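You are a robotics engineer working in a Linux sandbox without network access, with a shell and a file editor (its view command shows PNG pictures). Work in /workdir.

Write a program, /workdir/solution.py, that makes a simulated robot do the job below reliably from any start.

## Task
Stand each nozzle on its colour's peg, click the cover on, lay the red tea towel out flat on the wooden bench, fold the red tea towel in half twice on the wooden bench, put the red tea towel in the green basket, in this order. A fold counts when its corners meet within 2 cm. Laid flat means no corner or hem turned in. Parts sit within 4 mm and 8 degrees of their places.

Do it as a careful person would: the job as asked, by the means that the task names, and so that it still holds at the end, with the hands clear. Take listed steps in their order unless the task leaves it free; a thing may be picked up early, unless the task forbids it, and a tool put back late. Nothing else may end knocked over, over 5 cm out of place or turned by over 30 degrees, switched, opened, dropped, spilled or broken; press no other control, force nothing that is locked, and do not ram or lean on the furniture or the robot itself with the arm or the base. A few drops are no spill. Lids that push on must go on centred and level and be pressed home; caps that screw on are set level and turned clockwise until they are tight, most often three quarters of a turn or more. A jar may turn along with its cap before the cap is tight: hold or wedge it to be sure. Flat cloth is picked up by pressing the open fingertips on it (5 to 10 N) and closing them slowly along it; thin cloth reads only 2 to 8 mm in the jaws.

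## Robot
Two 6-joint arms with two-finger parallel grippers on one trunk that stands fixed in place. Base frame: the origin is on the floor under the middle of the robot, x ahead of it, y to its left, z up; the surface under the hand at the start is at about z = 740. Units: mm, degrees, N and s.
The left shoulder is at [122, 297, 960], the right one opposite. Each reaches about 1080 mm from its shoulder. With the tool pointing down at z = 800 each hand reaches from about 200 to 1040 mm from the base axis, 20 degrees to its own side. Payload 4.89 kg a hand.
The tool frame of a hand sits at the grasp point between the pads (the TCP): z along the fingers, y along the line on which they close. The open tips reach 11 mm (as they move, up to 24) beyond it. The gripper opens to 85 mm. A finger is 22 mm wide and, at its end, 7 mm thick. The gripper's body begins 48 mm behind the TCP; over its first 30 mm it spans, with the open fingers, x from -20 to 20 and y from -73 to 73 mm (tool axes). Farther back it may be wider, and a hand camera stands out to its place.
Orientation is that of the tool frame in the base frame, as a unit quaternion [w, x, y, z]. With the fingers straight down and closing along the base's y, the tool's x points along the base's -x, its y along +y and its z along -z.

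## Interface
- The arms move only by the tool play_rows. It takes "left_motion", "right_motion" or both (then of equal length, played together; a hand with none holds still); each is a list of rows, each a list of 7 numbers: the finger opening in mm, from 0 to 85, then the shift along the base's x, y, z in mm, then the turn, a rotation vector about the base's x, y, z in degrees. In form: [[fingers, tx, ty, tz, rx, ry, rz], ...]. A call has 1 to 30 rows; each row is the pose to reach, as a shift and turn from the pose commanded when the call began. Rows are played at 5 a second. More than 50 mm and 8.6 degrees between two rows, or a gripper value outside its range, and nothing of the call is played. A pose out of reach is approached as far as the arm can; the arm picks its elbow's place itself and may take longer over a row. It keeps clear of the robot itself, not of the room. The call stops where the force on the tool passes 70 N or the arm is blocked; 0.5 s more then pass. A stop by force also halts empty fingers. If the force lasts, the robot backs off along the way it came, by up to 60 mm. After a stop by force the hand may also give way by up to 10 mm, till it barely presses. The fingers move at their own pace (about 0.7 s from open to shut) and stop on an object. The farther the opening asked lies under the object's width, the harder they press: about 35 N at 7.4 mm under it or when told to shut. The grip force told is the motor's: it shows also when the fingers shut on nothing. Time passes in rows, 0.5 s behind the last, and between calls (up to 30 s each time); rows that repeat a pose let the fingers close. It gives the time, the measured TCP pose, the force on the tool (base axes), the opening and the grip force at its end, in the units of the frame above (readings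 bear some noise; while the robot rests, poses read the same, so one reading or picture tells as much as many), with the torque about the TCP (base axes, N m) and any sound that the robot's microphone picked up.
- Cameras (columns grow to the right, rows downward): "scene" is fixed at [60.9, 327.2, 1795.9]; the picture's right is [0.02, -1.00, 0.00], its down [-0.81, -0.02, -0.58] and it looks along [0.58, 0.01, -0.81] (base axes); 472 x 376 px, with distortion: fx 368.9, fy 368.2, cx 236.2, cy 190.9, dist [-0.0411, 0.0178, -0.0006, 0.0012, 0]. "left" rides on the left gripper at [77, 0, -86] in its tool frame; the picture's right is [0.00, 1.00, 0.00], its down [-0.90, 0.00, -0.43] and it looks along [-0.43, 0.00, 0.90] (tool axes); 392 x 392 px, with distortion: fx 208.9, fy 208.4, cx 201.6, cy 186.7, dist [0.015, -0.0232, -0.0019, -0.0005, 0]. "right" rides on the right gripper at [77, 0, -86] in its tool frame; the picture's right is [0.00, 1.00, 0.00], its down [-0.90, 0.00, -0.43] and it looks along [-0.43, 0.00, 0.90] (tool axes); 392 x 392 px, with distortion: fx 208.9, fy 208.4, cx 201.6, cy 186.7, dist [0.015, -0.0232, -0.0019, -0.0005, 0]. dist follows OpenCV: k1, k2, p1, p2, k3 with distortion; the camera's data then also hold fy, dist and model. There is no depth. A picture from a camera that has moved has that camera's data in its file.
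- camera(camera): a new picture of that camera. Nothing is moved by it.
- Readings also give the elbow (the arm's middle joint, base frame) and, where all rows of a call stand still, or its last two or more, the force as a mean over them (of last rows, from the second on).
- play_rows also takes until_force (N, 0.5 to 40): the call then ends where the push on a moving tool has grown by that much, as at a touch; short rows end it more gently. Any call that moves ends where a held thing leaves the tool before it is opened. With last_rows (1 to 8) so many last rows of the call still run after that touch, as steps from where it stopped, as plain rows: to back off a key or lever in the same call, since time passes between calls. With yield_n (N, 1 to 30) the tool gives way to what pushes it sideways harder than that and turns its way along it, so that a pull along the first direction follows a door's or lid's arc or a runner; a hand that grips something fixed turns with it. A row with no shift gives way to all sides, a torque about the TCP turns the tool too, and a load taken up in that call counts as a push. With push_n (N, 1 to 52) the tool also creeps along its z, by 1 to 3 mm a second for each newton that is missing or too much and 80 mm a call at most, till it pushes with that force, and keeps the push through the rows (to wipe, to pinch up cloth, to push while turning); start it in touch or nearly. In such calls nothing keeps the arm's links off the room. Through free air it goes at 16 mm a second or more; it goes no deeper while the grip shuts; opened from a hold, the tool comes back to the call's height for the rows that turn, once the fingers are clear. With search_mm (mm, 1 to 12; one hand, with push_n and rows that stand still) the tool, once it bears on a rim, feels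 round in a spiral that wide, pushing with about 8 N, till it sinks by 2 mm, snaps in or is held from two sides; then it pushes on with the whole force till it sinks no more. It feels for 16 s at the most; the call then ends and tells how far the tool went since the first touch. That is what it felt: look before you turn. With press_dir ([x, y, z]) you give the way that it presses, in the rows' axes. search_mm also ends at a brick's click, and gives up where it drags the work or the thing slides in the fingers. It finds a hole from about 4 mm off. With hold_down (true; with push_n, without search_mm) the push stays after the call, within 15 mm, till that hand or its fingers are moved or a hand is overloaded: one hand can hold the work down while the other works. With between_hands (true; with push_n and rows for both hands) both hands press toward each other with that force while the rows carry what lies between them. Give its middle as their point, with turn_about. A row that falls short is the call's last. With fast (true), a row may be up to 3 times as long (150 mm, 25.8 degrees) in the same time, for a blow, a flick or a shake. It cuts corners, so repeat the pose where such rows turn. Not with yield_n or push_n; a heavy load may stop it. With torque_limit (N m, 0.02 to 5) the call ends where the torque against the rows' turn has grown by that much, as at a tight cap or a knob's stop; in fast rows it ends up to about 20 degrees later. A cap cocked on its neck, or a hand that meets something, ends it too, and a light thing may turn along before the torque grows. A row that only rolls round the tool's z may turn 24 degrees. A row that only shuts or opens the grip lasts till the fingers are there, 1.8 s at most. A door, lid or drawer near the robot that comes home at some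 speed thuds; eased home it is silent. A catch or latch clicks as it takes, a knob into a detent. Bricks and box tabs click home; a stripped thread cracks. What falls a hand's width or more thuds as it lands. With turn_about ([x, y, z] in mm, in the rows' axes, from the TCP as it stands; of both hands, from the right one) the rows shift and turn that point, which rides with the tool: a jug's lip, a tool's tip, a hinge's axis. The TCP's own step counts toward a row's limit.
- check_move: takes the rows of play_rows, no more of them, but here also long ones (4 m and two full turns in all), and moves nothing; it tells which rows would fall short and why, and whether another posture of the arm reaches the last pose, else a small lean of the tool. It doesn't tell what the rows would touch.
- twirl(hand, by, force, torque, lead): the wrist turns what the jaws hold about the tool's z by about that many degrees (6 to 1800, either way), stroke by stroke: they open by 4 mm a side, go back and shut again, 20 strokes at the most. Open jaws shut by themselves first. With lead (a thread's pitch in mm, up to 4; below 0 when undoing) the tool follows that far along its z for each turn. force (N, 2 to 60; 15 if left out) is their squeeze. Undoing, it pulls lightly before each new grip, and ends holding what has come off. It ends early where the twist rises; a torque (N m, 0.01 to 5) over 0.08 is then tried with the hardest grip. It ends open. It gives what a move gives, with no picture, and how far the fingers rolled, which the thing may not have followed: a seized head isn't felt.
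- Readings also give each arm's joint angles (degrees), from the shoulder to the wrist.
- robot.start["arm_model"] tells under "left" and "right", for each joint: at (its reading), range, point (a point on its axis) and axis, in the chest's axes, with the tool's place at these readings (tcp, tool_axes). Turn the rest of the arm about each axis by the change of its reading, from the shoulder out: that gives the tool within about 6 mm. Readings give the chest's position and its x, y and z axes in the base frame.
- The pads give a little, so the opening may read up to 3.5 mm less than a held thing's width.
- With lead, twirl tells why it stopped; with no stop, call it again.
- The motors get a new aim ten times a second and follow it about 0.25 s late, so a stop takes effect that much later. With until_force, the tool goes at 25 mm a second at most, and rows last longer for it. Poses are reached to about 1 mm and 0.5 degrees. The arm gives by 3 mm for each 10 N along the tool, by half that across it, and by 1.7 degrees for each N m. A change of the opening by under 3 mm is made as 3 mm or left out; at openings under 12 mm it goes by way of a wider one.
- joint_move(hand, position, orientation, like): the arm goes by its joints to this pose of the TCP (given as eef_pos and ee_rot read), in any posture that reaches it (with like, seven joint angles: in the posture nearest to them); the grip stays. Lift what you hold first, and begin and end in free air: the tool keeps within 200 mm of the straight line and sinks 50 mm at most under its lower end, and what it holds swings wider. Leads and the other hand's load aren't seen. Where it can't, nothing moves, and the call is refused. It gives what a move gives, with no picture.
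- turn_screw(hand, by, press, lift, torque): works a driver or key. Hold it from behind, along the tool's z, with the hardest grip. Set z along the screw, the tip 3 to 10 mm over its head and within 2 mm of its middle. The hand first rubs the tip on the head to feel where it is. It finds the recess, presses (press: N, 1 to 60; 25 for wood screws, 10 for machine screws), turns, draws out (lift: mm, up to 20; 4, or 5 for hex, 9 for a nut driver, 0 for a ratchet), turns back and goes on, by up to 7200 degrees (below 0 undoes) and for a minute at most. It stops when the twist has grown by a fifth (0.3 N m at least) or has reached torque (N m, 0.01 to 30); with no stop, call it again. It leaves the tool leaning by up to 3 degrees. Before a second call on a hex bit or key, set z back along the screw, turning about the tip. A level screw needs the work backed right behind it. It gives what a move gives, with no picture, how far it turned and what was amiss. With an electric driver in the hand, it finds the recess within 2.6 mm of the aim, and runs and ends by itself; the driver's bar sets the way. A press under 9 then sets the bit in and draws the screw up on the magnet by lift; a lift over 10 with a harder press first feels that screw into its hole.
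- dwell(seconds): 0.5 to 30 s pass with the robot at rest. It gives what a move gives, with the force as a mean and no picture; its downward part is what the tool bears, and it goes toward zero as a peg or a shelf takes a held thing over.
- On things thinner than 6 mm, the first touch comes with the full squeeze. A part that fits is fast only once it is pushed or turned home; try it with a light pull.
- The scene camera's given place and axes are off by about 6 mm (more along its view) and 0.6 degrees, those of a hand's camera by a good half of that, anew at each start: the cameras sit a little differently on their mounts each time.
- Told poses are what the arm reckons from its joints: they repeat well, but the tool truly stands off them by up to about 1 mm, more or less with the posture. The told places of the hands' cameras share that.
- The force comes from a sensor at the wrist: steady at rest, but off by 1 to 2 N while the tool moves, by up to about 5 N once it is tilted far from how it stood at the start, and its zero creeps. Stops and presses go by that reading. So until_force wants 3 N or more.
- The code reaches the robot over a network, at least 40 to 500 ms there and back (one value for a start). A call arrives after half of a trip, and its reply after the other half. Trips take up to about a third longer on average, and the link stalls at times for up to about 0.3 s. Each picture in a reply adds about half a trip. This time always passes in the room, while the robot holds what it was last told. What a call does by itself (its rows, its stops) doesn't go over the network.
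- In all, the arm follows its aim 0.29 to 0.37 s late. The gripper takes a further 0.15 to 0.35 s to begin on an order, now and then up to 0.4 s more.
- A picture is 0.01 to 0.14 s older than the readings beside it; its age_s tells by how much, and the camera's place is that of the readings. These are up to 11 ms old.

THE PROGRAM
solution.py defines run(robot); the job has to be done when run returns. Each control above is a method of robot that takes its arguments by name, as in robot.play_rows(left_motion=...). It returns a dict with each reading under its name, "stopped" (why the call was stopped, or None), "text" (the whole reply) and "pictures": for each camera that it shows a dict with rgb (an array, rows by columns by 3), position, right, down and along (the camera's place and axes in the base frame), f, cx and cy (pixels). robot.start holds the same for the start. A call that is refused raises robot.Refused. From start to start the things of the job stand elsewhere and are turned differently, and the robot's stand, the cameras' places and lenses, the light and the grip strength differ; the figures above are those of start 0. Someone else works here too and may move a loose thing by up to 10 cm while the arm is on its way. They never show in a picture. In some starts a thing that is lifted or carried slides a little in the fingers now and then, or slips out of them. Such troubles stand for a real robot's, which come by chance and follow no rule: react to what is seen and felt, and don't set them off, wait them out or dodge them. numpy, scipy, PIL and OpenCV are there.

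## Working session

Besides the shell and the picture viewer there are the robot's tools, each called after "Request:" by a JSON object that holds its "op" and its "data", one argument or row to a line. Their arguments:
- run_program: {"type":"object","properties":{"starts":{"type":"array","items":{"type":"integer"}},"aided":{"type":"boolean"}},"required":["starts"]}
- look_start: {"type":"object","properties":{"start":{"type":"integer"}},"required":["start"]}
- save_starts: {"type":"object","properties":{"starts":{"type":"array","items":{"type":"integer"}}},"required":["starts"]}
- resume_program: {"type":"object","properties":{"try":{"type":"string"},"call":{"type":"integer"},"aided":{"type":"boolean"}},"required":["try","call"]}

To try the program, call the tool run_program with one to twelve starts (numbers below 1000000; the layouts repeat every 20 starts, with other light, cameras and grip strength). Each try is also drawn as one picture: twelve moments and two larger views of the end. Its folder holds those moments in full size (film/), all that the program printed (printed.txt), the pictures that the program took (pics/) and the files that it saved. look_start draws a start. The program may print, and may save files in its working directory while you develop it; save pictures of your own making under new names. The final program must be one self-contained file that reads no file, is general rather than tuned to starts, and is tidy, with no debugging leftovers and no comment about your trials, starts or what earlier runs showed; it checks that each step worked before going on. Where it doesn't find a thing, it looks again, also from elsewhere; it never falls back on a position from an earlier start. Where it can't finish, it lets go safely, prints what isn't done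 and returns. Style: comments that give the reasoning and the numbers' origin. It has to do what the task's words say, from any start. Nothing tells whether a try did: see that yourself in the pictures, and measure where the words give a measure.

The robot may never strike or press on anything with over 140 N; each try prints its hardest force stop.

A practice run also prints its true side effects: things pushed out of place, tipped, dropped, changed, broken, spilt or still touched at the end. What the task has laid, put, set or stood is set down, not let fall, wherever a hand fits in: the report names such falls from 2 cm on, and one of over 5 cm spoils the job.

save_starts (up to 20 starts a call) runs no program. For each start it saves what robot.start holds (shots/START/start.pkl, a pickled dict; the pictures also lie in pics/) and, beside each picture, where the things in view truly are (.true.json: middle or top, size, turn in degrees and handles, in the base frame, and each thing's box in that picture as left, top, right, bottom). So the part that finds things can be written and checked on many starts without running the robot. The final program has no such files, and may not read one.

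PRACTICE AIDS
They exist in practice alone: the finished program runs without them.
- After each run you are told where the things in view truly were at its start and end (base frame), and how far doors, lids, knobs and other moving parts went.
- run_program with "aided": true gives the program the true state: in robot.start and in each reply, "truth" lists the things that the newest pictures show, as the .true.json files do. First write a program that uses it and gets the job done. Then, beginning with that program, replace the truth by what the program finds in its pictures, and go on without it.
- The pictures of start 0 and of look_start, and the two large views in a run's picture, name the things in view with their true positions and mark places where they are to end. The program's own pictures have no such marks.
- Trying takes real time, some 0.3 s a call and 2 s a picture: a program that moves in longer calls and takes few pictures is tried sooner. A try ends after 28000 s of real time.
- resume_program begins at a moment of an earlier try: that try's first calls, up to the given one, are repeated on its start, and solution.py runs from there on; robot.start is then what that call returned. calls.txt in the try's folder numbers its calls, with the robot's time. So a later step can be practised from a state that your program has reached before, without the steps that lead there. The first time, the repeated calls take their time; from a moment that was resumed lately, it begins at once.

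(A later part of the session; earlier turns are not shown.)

View /workdir/tmp/a.png

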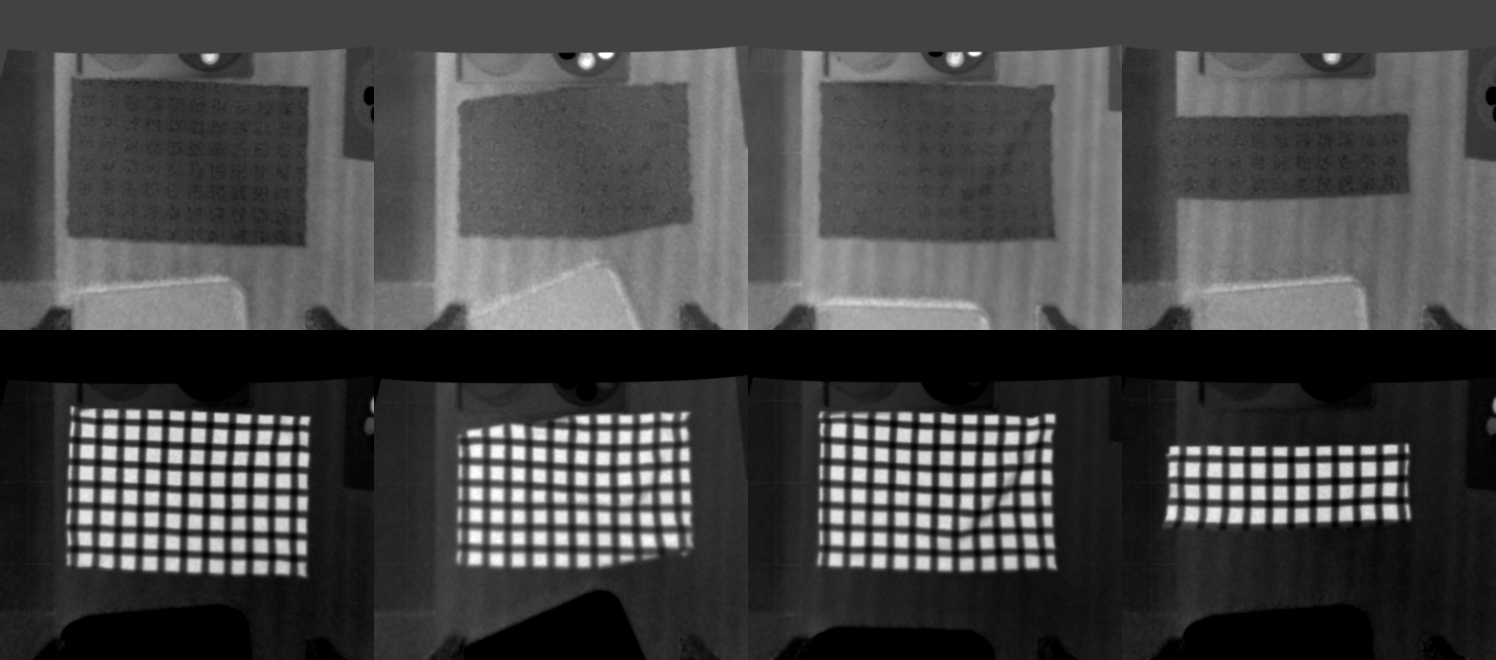

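```bash
cd /workdir && ls -la . src dev tmp old | head -120 && cat src/p0_head.py
```

```text
.:
total 92
drwxr-xr-x 11 agent agent  4096 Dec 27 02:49 .
drwxr-xr-x 22 root  root   4096 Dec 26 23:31 ..
drwxr-xr-x  2 agent agent  4096 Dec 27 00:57 __pycache__
drwxr-xr-x  2 agent agent  4096 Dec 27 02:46 dev
drwxr-xr-x  2 agent agent  4096 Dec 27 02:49 old
drwxr-xr-x  2 agent agent  4096 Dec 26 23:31 pics
drwxr-xr-x 51 agent agent  4096 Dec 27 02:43 runs
drwxr-xr-x 22 agent agent  4096 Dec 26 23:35 shots
-rw-r--r--  1 agent agent 46505 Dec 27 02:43 solution.py
drwxr-xr-x  2 agent agent  4096 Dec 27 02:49 src
drwxr-xr-x  3 agent agent  4096 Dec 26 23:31 start0
drwxr-xr-x  2 agent agent  4096 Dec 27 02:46 tmp

dev:
total 156
drwxr-xr-x  2 agent agent  4096 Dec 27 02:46 .
drwxr-xr-x 11 agent agent  4096 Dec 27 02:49 ..
-rw-r--r--  1 agent agent  5843 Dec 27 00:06 base.py
-rw-r--r--  1 agent agent  1102 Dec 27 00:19 cam.py
-rw-r--r--  1 agent agent  1050 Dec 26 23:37 e1.py
-rw-r--r--  1 agent agent   845 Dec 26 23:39 e2.py
-rw-r--r--  1 agent agent   491 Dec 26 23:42 e3.py
-rw-r--r--  1 agent agent   751 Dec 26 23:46 e4.py
-rw-r--r--  1 agent agent   774 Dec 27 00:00 e5.py
-rw-r--r--  1 agent agent   590 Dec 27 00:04 e6.py
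-rw-r--r--  1 agent agent  1164 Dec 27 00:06 e7.py
-rw-r--r--  1 agent agent   975 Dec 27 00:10 e8.py
-rw-r--r--  1 agent agent 10715 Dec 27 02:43 f0.py
-rw-r--r--  1 agent agent   415 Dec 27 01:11 f1.py
-rw-r--r--  1 agent agent   300 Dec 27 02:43 f10.py
-rw-r--r--  1 agent agent   940 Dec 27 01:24 f2.py
-rw-r--r--  1 agent agent   377 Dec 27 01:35 f3.py
-rw-r--r--  1 agent agent   533 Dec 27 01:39 f4.py
-rw-r--r--  1 agent agent   252 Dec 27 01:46 f5.py
-rw-r--r--  1 agent agent   956 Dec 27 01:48 f6.py
-rw-r--r--  1 agent agent   576 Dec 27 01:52 f7.py
-rw-r--r--  1 agent agent   346 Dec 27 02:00 f8.py
-rw-r--r--  1 agent agent   568 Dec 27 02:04 f9.py
-rw-r--r--  1 agent agent  1198 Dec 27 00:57 grid.py
-rw-r--r--  1 agent agent  2290 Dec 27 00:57 hook.py
-rw-r--r--  1 agent agent  1387 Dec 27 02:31 kin.py
-rw-r--r--  1 agent agent   115 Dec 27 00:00 last.sh
-rw-r--r--  1 agent agent  1763 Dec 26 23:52 layouts.py
-rw-r--r--  1 agent agent   556 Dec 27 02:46 lib.py
-rw-r--r--  1 agent agent   141 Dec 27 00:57 mk.sh
-rw-r--r--  1 agent agent   107 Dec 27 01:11 mkf.sh
-rw-r--r--  1 agent agent   763 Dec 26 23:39 mont.py
-rw-r--r--  1 agent agent   164 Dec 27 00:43 r1.py
-rw-r--r--  1 agent agent  2021 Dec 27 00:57 r2.py
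-rw-r--r--  1 agent agent   664 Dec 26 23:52 show.py
-rw-r--r--  1 agent agent  2519 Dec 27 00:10 tv.py

old:
total 20
drwxr-xr-x  2 agent agent 4096 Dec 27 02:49 .
drwxr-xr-x 11 agent agent 4096 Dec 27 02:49 ..
-rw-r--r--  1 agent agent 2290 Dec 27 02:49 hook_v1.py
-rw-r--r--  1 agent agent 5442 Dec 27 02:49 p2_v1.py

src:
total 48
drwxr-xr-x  2 agent agent  4096 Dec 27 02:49 .
drwxr-xr-x 11 agent agent  4096 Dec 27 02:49 ..
-rw-r--r--  1 agent agent  9421 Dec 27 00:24 p0_head.py
-rw-r--r--  1 agent agent 18337 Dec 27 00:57 p1_case.py
-rw-r--r--  1 agent agent  7555 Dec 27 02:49 p2_see.py

tmp:
total 9740
drwxr-xr-x  2 agent agent    4096 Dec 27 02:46 .
drwxr-xr-x 11 agent agent    4096 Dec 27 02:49 ..
-rw-r--r--  1 agent agent  944288 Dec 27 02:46 a.png
-rw-r--r--  1 agent agent 3471015 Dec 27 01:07 b.png
-rw-r--r--  1 agent agent    1377 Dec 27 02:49 c.py
-rw-r--r--  1 agent agent     861 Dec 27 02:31 k.py
-rw-r--r--  1 agent agent     931 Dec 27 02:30 reach.py
-rw-r--r--  1 agent agent 3332516 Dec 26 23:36 scenes0.png
-rw-r--r--  1 agent agent 2199302 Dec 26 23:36 scenes1.png
"""Stand six nozzles on their pegs, click the cover on, spread a tea towel, fold it twice, put it in its basket.

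Units are mm, degrees and N in the robot's base frame.  The left hand does all the work, as the right one does not
reach the free part of the bench.  Every place comes from the left hand's camera; the constants below are sizes of
the robot and of the parts.
"""
import itertools

import cv2
import numpy as np
from scipy import ndimage
from scipy.optimize import least_squares
from scipy.spatial.transform import Rotation

BENCH = 740.0            # height of the work top, from the robot's description
CAMERA_AHEAD = 77.0      # the hand camera stands this far out along the tool's x
UP = np.array([0.0, 0.0, 1.0])


class Failed(Exception):
    """A step of the job could not be done."""


# ---------------------------------------------------------------------------------------------------- geometry

def unit(vector):
    vector = np.asarray(vector, float)
    return vector / max(np.linalg.norm(vector), 1e-9)


def distance(p, q):
    return np.linalg.norm(np.asarray(p, float) - q, axis=-1)


def heading(vector):
    return float(np.degrees(np.arctan2(vector[1], vector[0])))


def direction(degrees):
    return np.stack([np.cos(np.radians(degrees)), np.sin(np.radians(degrees))], axis=-1)


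def left_of(vector):
    return np.array([-vector[1], vector[0]])


def wrap(degrees, period=360.0):
    return (degrees + period / 2) % period - period / 2


def at(xy, z):
    """Points of the plane lifted to the height z."""
    xy = np.asarray(xy, float)
    return np.concatenate([xy, np.full(xy.shape[:-1] + (1,), float(z))], axis=-1)


def circle(xy, z, radius, count=36):
    return at(np.asarray(xy) + radius * direction(np.arange(count) * 360 / count), z)


def turned(axis, degrees):
    return Rotation.from_rotvec(unit(axis) * degrees, degrees=True).as_matrix()


def downward(yaw, lean=0.0):
    """Fingers down, closing across the heading `yaw`, with the camera behind; `lean` tips them along it."""
    return turned(UP, yaw) @ turned([0, 1, 0], -lean) @ np.diag([-1.0, 1.0, -1.0])


def tip_reach(gap):
    """How far the fingertips lie beyond the TCP: they swing on 57 mm links, from 11 mm open to 24 mm shut."""
    return np.sqrt(57.0 ** 2 - (gap / 2 - 6) ** 2) - 33.0


# --------------------------------------------------------------------------------------------------------- arm

class Arm:
    """One arm, moved by absolute poses."""

    def __init__(self, robot, hand):
        self.robot, self.hand = robot, hand
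        self.axis = np.array(robot.start["arm_model"][hand]["point"][0][:2])
        self.mount = np.zeros(6)      # shift and turn of the camera off its told place, in its own axes
        self.asked_gap = 85.0
        self._read(robot.start)

    def _read(self, reply):
        self.reply = reply
        self.position = np.array(reply[self.hand + "_eef_pos"], float)
        w, x, y, z = reply[self.hand + "_ee_rot"]
        self.axes = Rotation.from_quat([x, y, z, w]).as_matrix()
        self.force = np.array(reply[self.hand + "_force"], float)
        self.gap = reply[self.hand + "_finger_gap"]
        # Rows count from the commanded pose, which under load lies beyond the measured one by the arm's give:
        # 0.3 mm/N along the tool and half that across.  Readings under 2.5 N may be the sensor's drift.
        self.commanded = self.position.copy()
        if np.linalg.norm(self.force) > 2.5:
            self.commanded -= self.axes @ (self.axes.T @ self.force * [0.15, 0.15, 0.3])

    def play(self, poses, **options):
        """Play (gap, position, axes) rows.  Returns why the call was stopped, or None."""
        for first in range(0, len(poses), 30):
            part = poses[first:first + 30]
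            rows = [[float(gap), *map(float, position - self.commanded),
                     *map(float, Rotation.from_matrix(axes @ self.axes.T).as_rotvec(degrees=True))]
                    for gap, position, axes in part]
            self._read(self.robot.play_rows(**{self.hand + "_motion": rows}, **options))
            self.asked_gap = part[-1][0]
            if self.reply["stopped"]:
                return self.reply["stopped"]
        return None

    def move(self, *waypoints, gap=None, step=45.0, rest=1, **options):
        """Go through (position, axes) waypoints on straight lines; axes of None keep the orientation."""
        gap = self.asked_gap if gap is None else gap
        position, axes, poses = self.commanded, self.axes, []
        for goal, goal_axes in waypoints:
            goal, goal_axes = np.asarray(goal, float), axes if goal_axes is None else goal_axes
            turn = Rotation.from_matrix(goal_axes @ axes.T).as_rotvec(degrees=True)
            # A row may take 50 mm and 8.6 degrees.
            count = max(1, int(np.ceil(max(distance(goal, position) / step, np.linalg.norm(turn) / 7.5))))
            poses += [(gap, position + (goal - position) * share,
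                       Rotation.from_rotvec(turn * share, degrees=True).as_matrix() @ axes)
                      for share in np.arange(1, count + 1) / count]
            position, axes = goal, goal_axes
        return self.play(poses + [(gap, position, axes)] * rest, **options)

    def travel(self, goal, axes, height, gap=None):
        """Rise to `height`, cross over and come down on the goal."""
        start, goal = self.commanded, np.asarray(goal, float)
        route = [(at(start[:2], height), None)] if start[2] < height - 3 else []
        # The wrist cannot turn through the heading that points back at the arm's base, so a long turn is split.
        before = wrap(heading(self.axes[:, 1]) - 90 - self.outward(start))
        after = wrap(heading(axes[:, 1]) - 90 - self.outward(goal))
        over = at(goal[:2], max(height, goal[2]))
        if abs(after - before) > 140:
            middle = (at(start[:2], max(height, start[2])) + over) / 2
            route.append((middle, downward(self.outward(middle) + (before + after) / 2)))
        route.append((over, axes))
        if goal[2] < height - 0.5:
            route.append((goal, axes))
        stopped = self.move(*route, gap=gap)
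        if stopped:
            raise Failed(f"the arm was stopped on its way ({stopped})")

    def grip(self, gap):
        """Set the fingers and return the opening they come to."""
        self.play([(gap, self.commanded, self.axes)] * 3)
        return self.gap

    def outward(self, xy):
        """Heading of the arm's plane when the hand is at xy; the wrist stands 133 mm to the side of that plane."""
        offset = np.asarray(xy)[:2] - self.axis
        return heading(offset) + np.degrees(np.arcsin(min(133 / np.linalg.norm(offset), 1)))

    def easy_yaw(self, xy, yaw):
        """Of the two headings that close the fingers on the same line, the one nearer the wrist's middle."""
        return self.outward(xy) + wrap(yaw - self.outward(xy), 180)

    def look(self):
        return View(self.robot.camera(camera=self.hand)["pictures"][self.hand], self.mount)

    def look_down_on(self, xy, z, yaw=None, gap=None, height=860.0):
        """Take a picture with the camera straight above xy and the TCP at the height z."""
        yaw = self.outward(xy) if yaw is None else yaw
        self.travel(at(xy + CAMERA_AHEAD * direction(yaw), z), downward(yaw), min(height, z), gap)
        return self.look()


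# ------------------------------------------------------------------------------------------------------ camera

class View:
    """A picture of a hand camera, with the camera's place corrected by `mount`."""

    def __init__(self, picture, mount):
        self.picture, self.rgb = picture, picture["rgb"]
        told = np.array([picture["right"], picture["down"], picture["along"]], float)
        self.axes = Rotation.from_rotvec(mount[3:], degrees=True).as_matrix() @ told
        self.position = np.array(picture["position"], float) + mount[:3] @ told
        self.lens = np.array([[picture["f"], 0, picture["cx"]], [0, picture["fy"], picture["cy"]], [0, 0, 1]])
        self.distortion = np.array(picture["dist"], float)

    def pixels(self, points):
        local = (np.asarray(points, float) - self.position) @ self.axes.T
        depth = np.maximum(local[..., 2], 1.0)
        x, y = local[..., 0] / depth, local[..., 1] / depth
        k1, k2, p1, p2, k3 = self.distortion
        r2 = np.minimum(x * x + y * y, 2.2)    # beyond the picture's corners the polynomial would fold back
        radial = 1 + r2 * (k1 + r2 * (k2 + r2 * k3))
        u = x * radial + 2 * p1 * x * y + p2 * (r2 + 2 * x * x)
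        v = y * radial + 2 * p2 * x * y + p1 * (r2 + 2 * y * y)
        return np.stack([u, v], axis=-1) * self.lens.diagonal()[:2] + self.lens[:2, 2]

    def on_plane(self, pixel, z):
        x, y = cv2.undistortPoints(np.array([[pixel]], float), self.lens, self.distortion).ravel()
        ray = np.array([x, y, 1.0]) @ self.axes
        return (self.position + ray * (z - self.position[2]) / min(ray[2], -0.05))[:2]

    def sample(self, image, points):
        """Values of an image of this view at a grid of points in the room."""
        where = self.pixels(points).astype(np.float32)
        return cv2.remap(image, where[..., 0], where[..., 1], cv2.INTER_LINEAR)

    def hsv(self):
        return cv2.cvtColor(cv2.GaussianBlur(self.rgb.astype(np.float32) / 255, (0, 0), 0.8), cv2.COLOR_RGB2HSV)
```

```bash
cd /workdir && cat src/p1_case.py
```

```text
# ------------------------------------------------------------------------------------------- nozzles and cover

# Sizes of the parts, measured in close pictures.  Profiles are (height, radius) from the foot up.
TRAY = BENCH + 4.0
CASE_FLOOR = TRAY + 16.0
CASE_RADIUS = 65.0
RING = 38.8                                             # the six pegs stand on a ring of this radius
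PEG = [(0, 16.0), (0.1, 10.0), (26, 3.0)]               # on its coloured disc
NOZZLE = [(0, 15.5), (8, 15.5), (10, 14.0), (44, 6.0)]
COVER_HEIGHT = 81.0                                     # with the knob
KNOB_RADIUS, KNOB_HEIGHT = 12.0, 16.0

# Hue range and least saturation of each paint; wood and the steel tray stay under a saturation of 0.45.
PAINTS = {"red": (-20, 9, 0.42), "orange": (10, 32, 0.55), "yellow": (37, 70, 0.45),
          "green": (95, 175, 0.28), "blue": (200, 242, 0.35), "purple": (250, 330, 0.28)}


def paint_blobs(view, colour):
    """Masks of the separate patches of one paint."""
    low, high, saturation = PAINTS[colour]
    hsv = view.hsv()
    mask = ((hsv[..., 0] - low) % 360 < high - low) & (hsv[..., 1] > saturation) & (hsv[..., 2] > 0.1)
    labels, count = ndimage.label(ndimage.binary_opening(mask))
    sizes = np.bincount(labels.ravel())
    blobs = []
    for label in range(1, count + 1):
        if 30 < sizes[label] < 9000:
            # The parts are nearly convex, and the hull takes in a nozzle's dark mouth.
            hull = cv2.convexHull(cv2.findNonZero((labels == label).astype(np.uint8)))
            blob = cv2.fillConvexPoly(np.zeros(mask.shape, np.uint8), hull, 1) > 0
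            if sizes[label] > 0.6 * blob.sum():
                blobs.append(blob)
    return blobs


def middle_of(mask):
    moments = cv2.moments(mask.astype(np.float32))
    return np.array([moments["m10"], moments["m01"]]) / max(moments["m00"], 1e-9)


def silhouette(view, foot, profile, axis=UP):
    """How a turned solid with its foot at this point looks in the view."""
    across = unit(np.cross(axis, [0.6, 0.8, 0.001]))
    ring = direction(np.arange(0, 360, 12)) @ np.array([across, np.cross(axis, across)])
    rims = [view.pixels(foot + height * np.asarray(axis) + radius * ring) for height, radius in profile]
    fine = np.zeros([3 * size for size in view.rgb.shape[:2]], np.uint8)
    for pair in zip(rims, rims[1:]):
        hull = cv2.convexHull(np.round((np.vstack(pair) * 3 + 1) * 16).astype(np.int32))
        cv2.fillConvexPoly(fine, hull, 255, shift=4)
    return cv2.resize(fine, view.rgb.shape[1::-1], interpolation=cv2.INTER_AREA).astype(np.float32) / 255


def overlap(model, mask):
    return float(np.minimum(model, mask).sum() / max(np.maximum(model, mask).sum(), 1))


def fit_upright(view, blob, z, profile):
    """Where an upright solid on the plane z stands if the blob is its picture, and how well the shapes agree."""
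    seen = view.on_plane(middle_of(blob), z + 10)
    xy = seen.copy()
    for _ in range(3):
        model = silhouette(view, at(xy, z), profile)
        if model.sum() < 10:
            return xy, 0.0
        xy = xy + seen - view.on_plane(middle_of(model), z + 10)
    return xy, overlap(silhouette(view, at(xy, z), profile), blob)


def disc_centre(view, xy):
    """Centre a guess on the rim of a peg's disc, where the colour changes fastest toward the white floor."""
    rgb = view.rgb.astype(np.float32) + 4
    tint = rgb / rgb.sum(axis=2, keepdims=True)
    spokes, radii = direction(np.arange(0, 360, 10)), np.arange(12.0, 20.1, 0.5)
    for _ in range(4):
        samples = view.sample(tint, at(xy + radii[None, :, None] * spokes[:, None], CASE_FLOOR))
        change = (np.diff(samples, axis=1) ** 2).sum(axis=2) + 1e-12
        rim = change @ (radii[1:] - 0.25) / change.sum(axis=1)
        xy = xy + 2 * (rim - rim.mean()) @ spokes / len(spokes)
    return xy


class Case:
    """The case as one view shows it: its `centre` and each colour's `peg`."""

    def __init__(self, view, blobs):
        self.view = view
        self.seen = {colour: fit_upright(view, blob, CASE_FLOOR, PEG)[0] for colour, blob in blobs.items()}
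        self.from_above = distance(view.position[:2], np.mean(list(self.seen.values()), axis=0)) < 25
        if self.from_above:
            self.seen = {colour: disc_centre(view, xy) for colour, xy in self.seen.items()}
        self.centre = np.mean(list(self.seen.values()), axis=0)
        # The pegs make a regular hexagon, which averages out the error of each.
        angles = {colour: heading(xy - self.centre) for colour, xy in self.seen.items()}
        phase = heading(direction(6 * np.array(list(angles.values()))).sum(axis=0)) / 6
        self.peg = {colour: self.centre + RING * direction(angle - wrap(angle - phase, 60))
                    for colour, angle in angles.items()}
        self.error = max(distance(self.peg[colour], self.seen[colour]) for colour in self.peg)

    def mouth(self, colour):
        """Brightness at the place of a seated nozzle's tip, over that of the paint round it."""
        value = self.view.hsv()[..., 2]
        tip = np.array([circle(self.peg[colour], CASE_FLOOR + NOZZLE[-1][0], radius) for radius in (0.5, 1.5, 2.5)])
        paint = circle(self.peg[colour], CASE_FLOOR + 10, 12.5)[None]
        return float(np.percentile(self.view.sample(value, tip), 20) / np.median(self.view.sample(value, paint)))

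    def empty(self):
        """Colours with no nozzle seated: a nozzle shows its dark mouth, where a bare peg is as bright as its disc."""
        return [colour for colour in PAINTS if self.mouth(colour) > 0.65]


def case_in(view):
    """Six patches of different paints on a ring of the right size, or None."""
    blobs = {colour: sorted(paint_blobs(view, colour), key=np.sum, reverse=True) for colour in PAINTS}
    if not all(blobs.values()):
        return None
    spots = {colour: np.array([view.on_plane(middle_of(blob), CASE_FLOOR + 8) for blob in found])
             for colour, found in blobs.items()}
    best = None
    for four in itertools.product(*(spots[colour] for colour in ("yellow", "green", "blue", "purple"))):
        rough = np.mean(four, axis=0)
        if distance(four, rough).max() > 1.5 * RING:
            continue
        # Of each paint take the largest patch there; the pale rim of the orange disc can pass for red.
        chosen = {colour: blobs[colour][np.argmax(distance(spots[colour], rough) < 1.7 * RING)] for colour in PAINTS}
        case = Case(view, chosen)
        # The leaflet's drawing of the case stands high over the bench, so its ring comes out too wide.
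        if case.error < (best.error if best else 6):
            best = case
    return best


SURVEY = BENCH + 340.0     # the fingers pass over the leaflet, the tallest thing on the bench (265 mm)
CLEAR = BENCH + 120.0      # the fingers pass over the cover on its case (90 mm)


def search_places(arm):
    """Places all over the arm's reach; a picture from the survey height covers some 600 mm."""
    return [arm.axis + reach * direction(angle)
            for reach, angle in [(450, -22), (450, 15), (650, -15), (480, -45), (650, 15), (450, 50)]]


def measure_case(arm, near, yaw=None, z=CLEAR + 25):
    """The case from straight above, if it is about there."""
    yaw = arm.outward(near) if yaw is None else yaw
    for _ in range(3):
        # The picture ends 16 degrees behind the vertical, so stand back a little to keep every tip in it.
        case = case_in(arm.look_down_on(near - 6 * direction(yaw), z, yaw))
        if case is None or case.from_above:
            return case
        near = case.centre
    return None


def find_case(arm, near=None, yaw=None):
    """Measure the case where it last was, or else search for it from high up."""
    case = None if near is None else measure_case(arm, near, yaw)
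    for place in search_places(arm):
        if case:
            break
        rough = case_in(arm.look_down_on(place, SURVEY, height=SURVEY))
        case = rough and measure_case(arm, rough.centre)
    if case is None:
        raise Failed("the nozzle case was not found")
    return case


def calibrate(arm, case):
    """Find how the camera sits on its mount (some 3 mm off its told place) from four views of the pegs.

    Turning the hand round the case tells the camera's shift, and a second height tells its tilt.
    """
    middle = arm.outward(case.centre)
    cases = [case] + [measure_case(arm, case.centre, middle + turn, z)
                      for z, turn in [(CLEAR + 10, 95), (CLEAR + 130, 30), (CLEAR + 10, -75)]]
    cases = [other for other in cases if other and distance(other.centre, case.centre) < 15]
    colours = list(PAINTS)
    pixels = [other.view.pixels(at([other.seen[colour] for colour in colours], CASE_FLOOR)) for other in cases]

    def misfit(values):
        mount, pegs = values[:6], at(values[6:].reshape(6, 2), CASE_FLOOR)
        errors = [(View(other.view.picture, mount).pixels(pegs) - seen).ravel() / 0.4
                  for other, seen in zip(cases, pixels)]
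        return np.concatenate(errors + [mount / [3, 3, 3, 0.4, 0.4, 0.4]])

    guess = np.concatenate([arm.mount] + [case.peg[colour] for colour in colours])
    fit = least_squares(misfit, guess, loss="soft_l1")
    arm.mount = fit.x[:6]
    trace("calibration", arm.mount, len(cases), np.sqrt(np.mean(fit.fun ** 2)) * 0.4, fit.x[6:].reshape(6, 2).mean(0),
          distance(fit.x[6:].reshape(6, 2), fit.x[6:].reshape(6, 2).mean(0)))


def loose_nozzles(view, colour, case, least):
    """Places outside the case where the view may show the nozzle of this colour standing."""
    blobs, places = paint_blobs(view, colour), []
    for blob in blobs:
        xy, agreement = fit_upright(view, blob, TRAY, NOZZLE)
        if agreement > least and CASE_RADIUS + 8 < distance(xy, case.centre) < 450:
            # A red check of the towel has others round it; a nozzle stands alone.
            around = silhouette(view, at(xy, TRAY + 10), [(0, 42), (1, 42)]) > 0.5
            if sum((other & around).any() for other in blobs) == 1:
                places.append(xy)
    return places


def agreed(sightings):
    """A place that two views give alike.  What is drawn on the leaflet stands higher and shifts between views."""
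    for first, second in itertools.combinations(sightings, 2):
        for p, q in itertools.product(first, second):
            if distance(p, q) < 5:
                return (p + q) / 2
    return None


def find_cover(views, case, near=None):
    """The clear cover shows by its edges only: search for the centre round which its circles fit all views."""
    rims = [(TRAY, CASE_RADIUS, 1.0), (TRAY + COVER_HEIGHT, KNOB_RADIUS, 0.6),
            (TRAY + COVER_HEIGHT - KNOB_HEIGHT, KNOB_RADIUS, 0.4)]
    middle, half = (case.centre, 380) if near is None else (near, 120)
    steps = np.arange(-half, half + 1.0)
    grid = middle + np.stack(np.meshgrid(steps, steps), axis=-1)
    score = np.zeros(grid.shape[:2], np.float32)
    for view in views:
        grey = np.log(cv2.cvtColor(view.rgb, cv2.COLOR_RGB2GRAY).astype(np.float32) + 8)
        for z, radius, weight in rims:
            plan = cv2.GaussianBlur(view.sample(grey, at(grid, z)), (0, 0), 1.5)
            dx, dy = cv2.Sobel(plan, -1, 1, 0) / 8, cv2.Sobel(plan, -1, 0, 1) / 8
            # Edge directions with doubled angles, so that light-to-dark and dark-to-light count alike; faint
            # edges count nearly as much as strong ones.
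            strength = dx * dx + dy * dy + 0.006 ** 2
            span = np.arange(-radius - 4, radius + 5)
            x, y = np.meshgrid(span, span)
            band = np.exp(-0.5 * (np.hypot(x, y) - radius) ** 2)
            band *= weight / band.sum() / np.maximum(x * x + y * y, 1)
            score += cv2.filter2D((dx * dx - dy * dy) / strength, -1, band * (x * x - y * y))
            score += cv2.filter2D(2 * dx * dy / strength, -1, band * 2 * x * y)
    score[distance(grid, case.centre) < 2 * CASE_RADIUS - 8] = 0
    peak = np.unravel_index(np.argmax(score), score.shape)
    return grid[peak], float(score[peak] / len(views))


def grasp_yaw(arm, xy, obstacles):
    """The heading that keeps the open fingers and their links farthest from (centre, radius) obstacles."""
    def room(yaw):
        hand = xy + np.outer([-55, -30, 30, 55], direction(yaw + 90))
        return min([distance(hand, centre).min() - radius for centre, radius in obstacles] + [45])
    middle = arm.outward(xy)
    return max(middle + np.arange(-90, 90, 5), key=lambda yaw: room(yaw) - 0.02 * abs(yaw - middle))


def survey_tray(arm, case, colours):
    """Places of the loose nozzles and of the cover.  Views are added round the case until all are seen twice."""
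    back = unit(arm.axis - case.centre)
    views, sightings = [], {colour: [] for colour in colours}
    # The camera looks ahead, so it stands on the robot's side of what it is to see.
    for nearer, side in [(190, 60), (190, -60), (90, 0), (270, 0), (140, 150), (140, -170), (0, -70), (0, 70)]:
        place = case.centre + nearer * back + side * left_of(back)
        place = arm.axis + unit(place - arm.axis) * max(distance(place, arm.axis), 300)
        views.append(arm.look_down_on(place, SURVEY - 30, gap=85, height=SURVEY - 30))
        for colour in colours:
            sightings[colour].append(loose_nozzles(views[-1], colour, case, 0.52))
        places = {colour: agreed(sightings[colour]) for colour in colours}
        places = {colour: xy for colour, xy in places.items() if xy is not None}
        cover, score = find_cover(views[-2:], case)
        trace("survey", list(places), cover, score)
        if len(views) > 1 and len(places) == len(colours) and score > 0.9:
            break
    return places, cover


def pick_nozzle(arm, colour, xy, yaw, case):
    """Take the nozzle by its foot, the only part of it that is not a cone.  Returns whether it is held."""
    gap = 42.0
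    for turn in (0, 90, 45):
        axes = downward(arm.easy_yaw(xy, yaw + turn))
        arm.travel(at(xy, TRAY + 100), axes, CLEAR, gap)
        # It may have been moved while the arm was on its way.
        seen = [place for place in loose_nozzles(arm.look(), colour, case, 0.68) if distance(place, xy) < 10]
        if not seen:
            return False
        trace(colour, "nozzle", seen[0], distance(seen[0], xy))
        xy = seen[0]
        # The foot is only 8 mm high, so feel for the surface.  An early touch is the tray's rim or a neighbour.
        touch = at(xy, TRAY + tip_reach(gap))
        arm.move((touch + 55 * UP, axes), (touch + 11 * UP, axes), step=20)
        arm.move((touch - 8 * UP, axes), step=3, rest=0, until_force=4)
        trace("touch", arm.position - touch)
        if arm.position[2] < touch[2] + 2:
            arm.move((at(xy, arm.position[2] + 2.5), axes), rest=0)
            if 26 < arm.grip(20) < 33:
                return True
            arm.grip(gap)
    return False


def place_nozzle(arm, colour, case):
    """Lower the held nozzle over its peg.  Returns the case as last seen."""
    def yaw():
        # The nozzles leave 8 mm between neighbours, so one finger goes inside the ring and one outside.
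        return arm.easy_yaw(case.centre, heading(case.peg[colour] - case.centre) + 90)

    case = find_case(arm, case.centre, yaw())
    trace("case", case.centre, case.error, np.array([case.mouth(c) * 10 for c in PAINTS]), arm.gap)
    if arm.gap < 26:
        return case
    axes = downward(yaw())
    seat = at(case.peg[colour], CASE_FLOOR + 1 + tip_reach(31))
    arm.travel(seat + 45 * UP, axes, CLEAR - 20)
    arm.move((seat + 14 * UP, axes), step=15)
    arm.move((seat - 4 * UP, axes), step=3, rest=0, until_force=4)
    trace("set", arm.position - seat, arm.gap)
    arm.grip(41)
    arm.move((arm.position + 55 * UP, None), step=20, rest=0)
    return case


def stand_nozzles(arm):
    """Returns the filled case and where the cover was seen."""
    case = find_case(arm)
    calibrate(arm, case)
    case = find_case(arm, case.centre)
    for _ in range(4):
        places, cover = survey_tray(arm, case, case.empty())
        for colour in list(places):
            xy = places.pop(colour)
            obstacles = [(other, 16) for other in places.values()] + [(cover, CASE_RADIUS), (case.centre, 45)]
            if pick_nozzle(arm, colour, xy, grasp_yaw(arm, xy, obstacles), case):
                case = place_nozzle(arm, colour, case)
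        case = find_case(arm, case.centre)
        trace("case", case.centre, case.error, np.array([case.mouth(c) * 10 for c in PAINTS]))
        if not case.empty():
            return case, cover
    raise Failed("no nozzle stands on these pegs: " + ", ".join(case.empty()))


def click_cover(arm, case, cover):
    for _ in range(2):
        cover, score = find_cover([arm.look_down_on(cover, CLEAR + 40, gap=60)], case, cover)
        trace("cover", cover, score)
    yaw = arm.outward(cover)
    knob = at(cover, TRAY + COVER_HEIGHT - KNOB_HEIGHT + 2 + tip_reach(24))
    # Each grip centres the cover along the line on which the fingers close, so two at right angles centre it fully.
    arm.travel(knob, downward(yaw + 45), CLEAR + 10, gap=45)
    trace("knob", arm.grip(15), arm.force)
    arm.grip(45)
    arm.move((knob, downward(yaw - 45)))
    trace("knob", arm.grip(0), arm.force)
    arm.move((knob + 75 * UP, None), step=15)
    trace("lifted", arm.gap, arm.force)
    arm.look()
    over = at(case.centre, knob[2])
    arm.move((over + 75 * UP, None), step=25)
    arm.look()
    arm.move((over + 26 * UP, None), step=12)
    stopped = arm.move((over, None), step=3, until_force=5)
    trace("touch", stopped, arm.position - over, arm.force, arm.gap, arm.reply.get("sound"))
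    for push in (15, 30, 40):
        stopped = arm.play([(0, arm.commanded, arm.axes)] * 6, push_n=push)
        trace("push", push, stopped, arm.position - over, arm.force, arm.gap, {k: v for k, v in arm.reply.items() if not k.startswith(('left', 'right', 'text', 'chest', 'truth'))})
    arm.grip(45)
    arm.move((arm.position + 60 * UP, None))
    arm.look_down_on(case.centre + [-120, 0], CLEAR)


def park(arm):
    """Draw the idle hand up and back along its own arm, out of the other one's way."""
    goal = arm.axis + 400 * unit(arm.position[:2] - arm.axis)
    arm.travel(at(goal, SURVEY + 30), arm.axes, SURVEY + 30)
```

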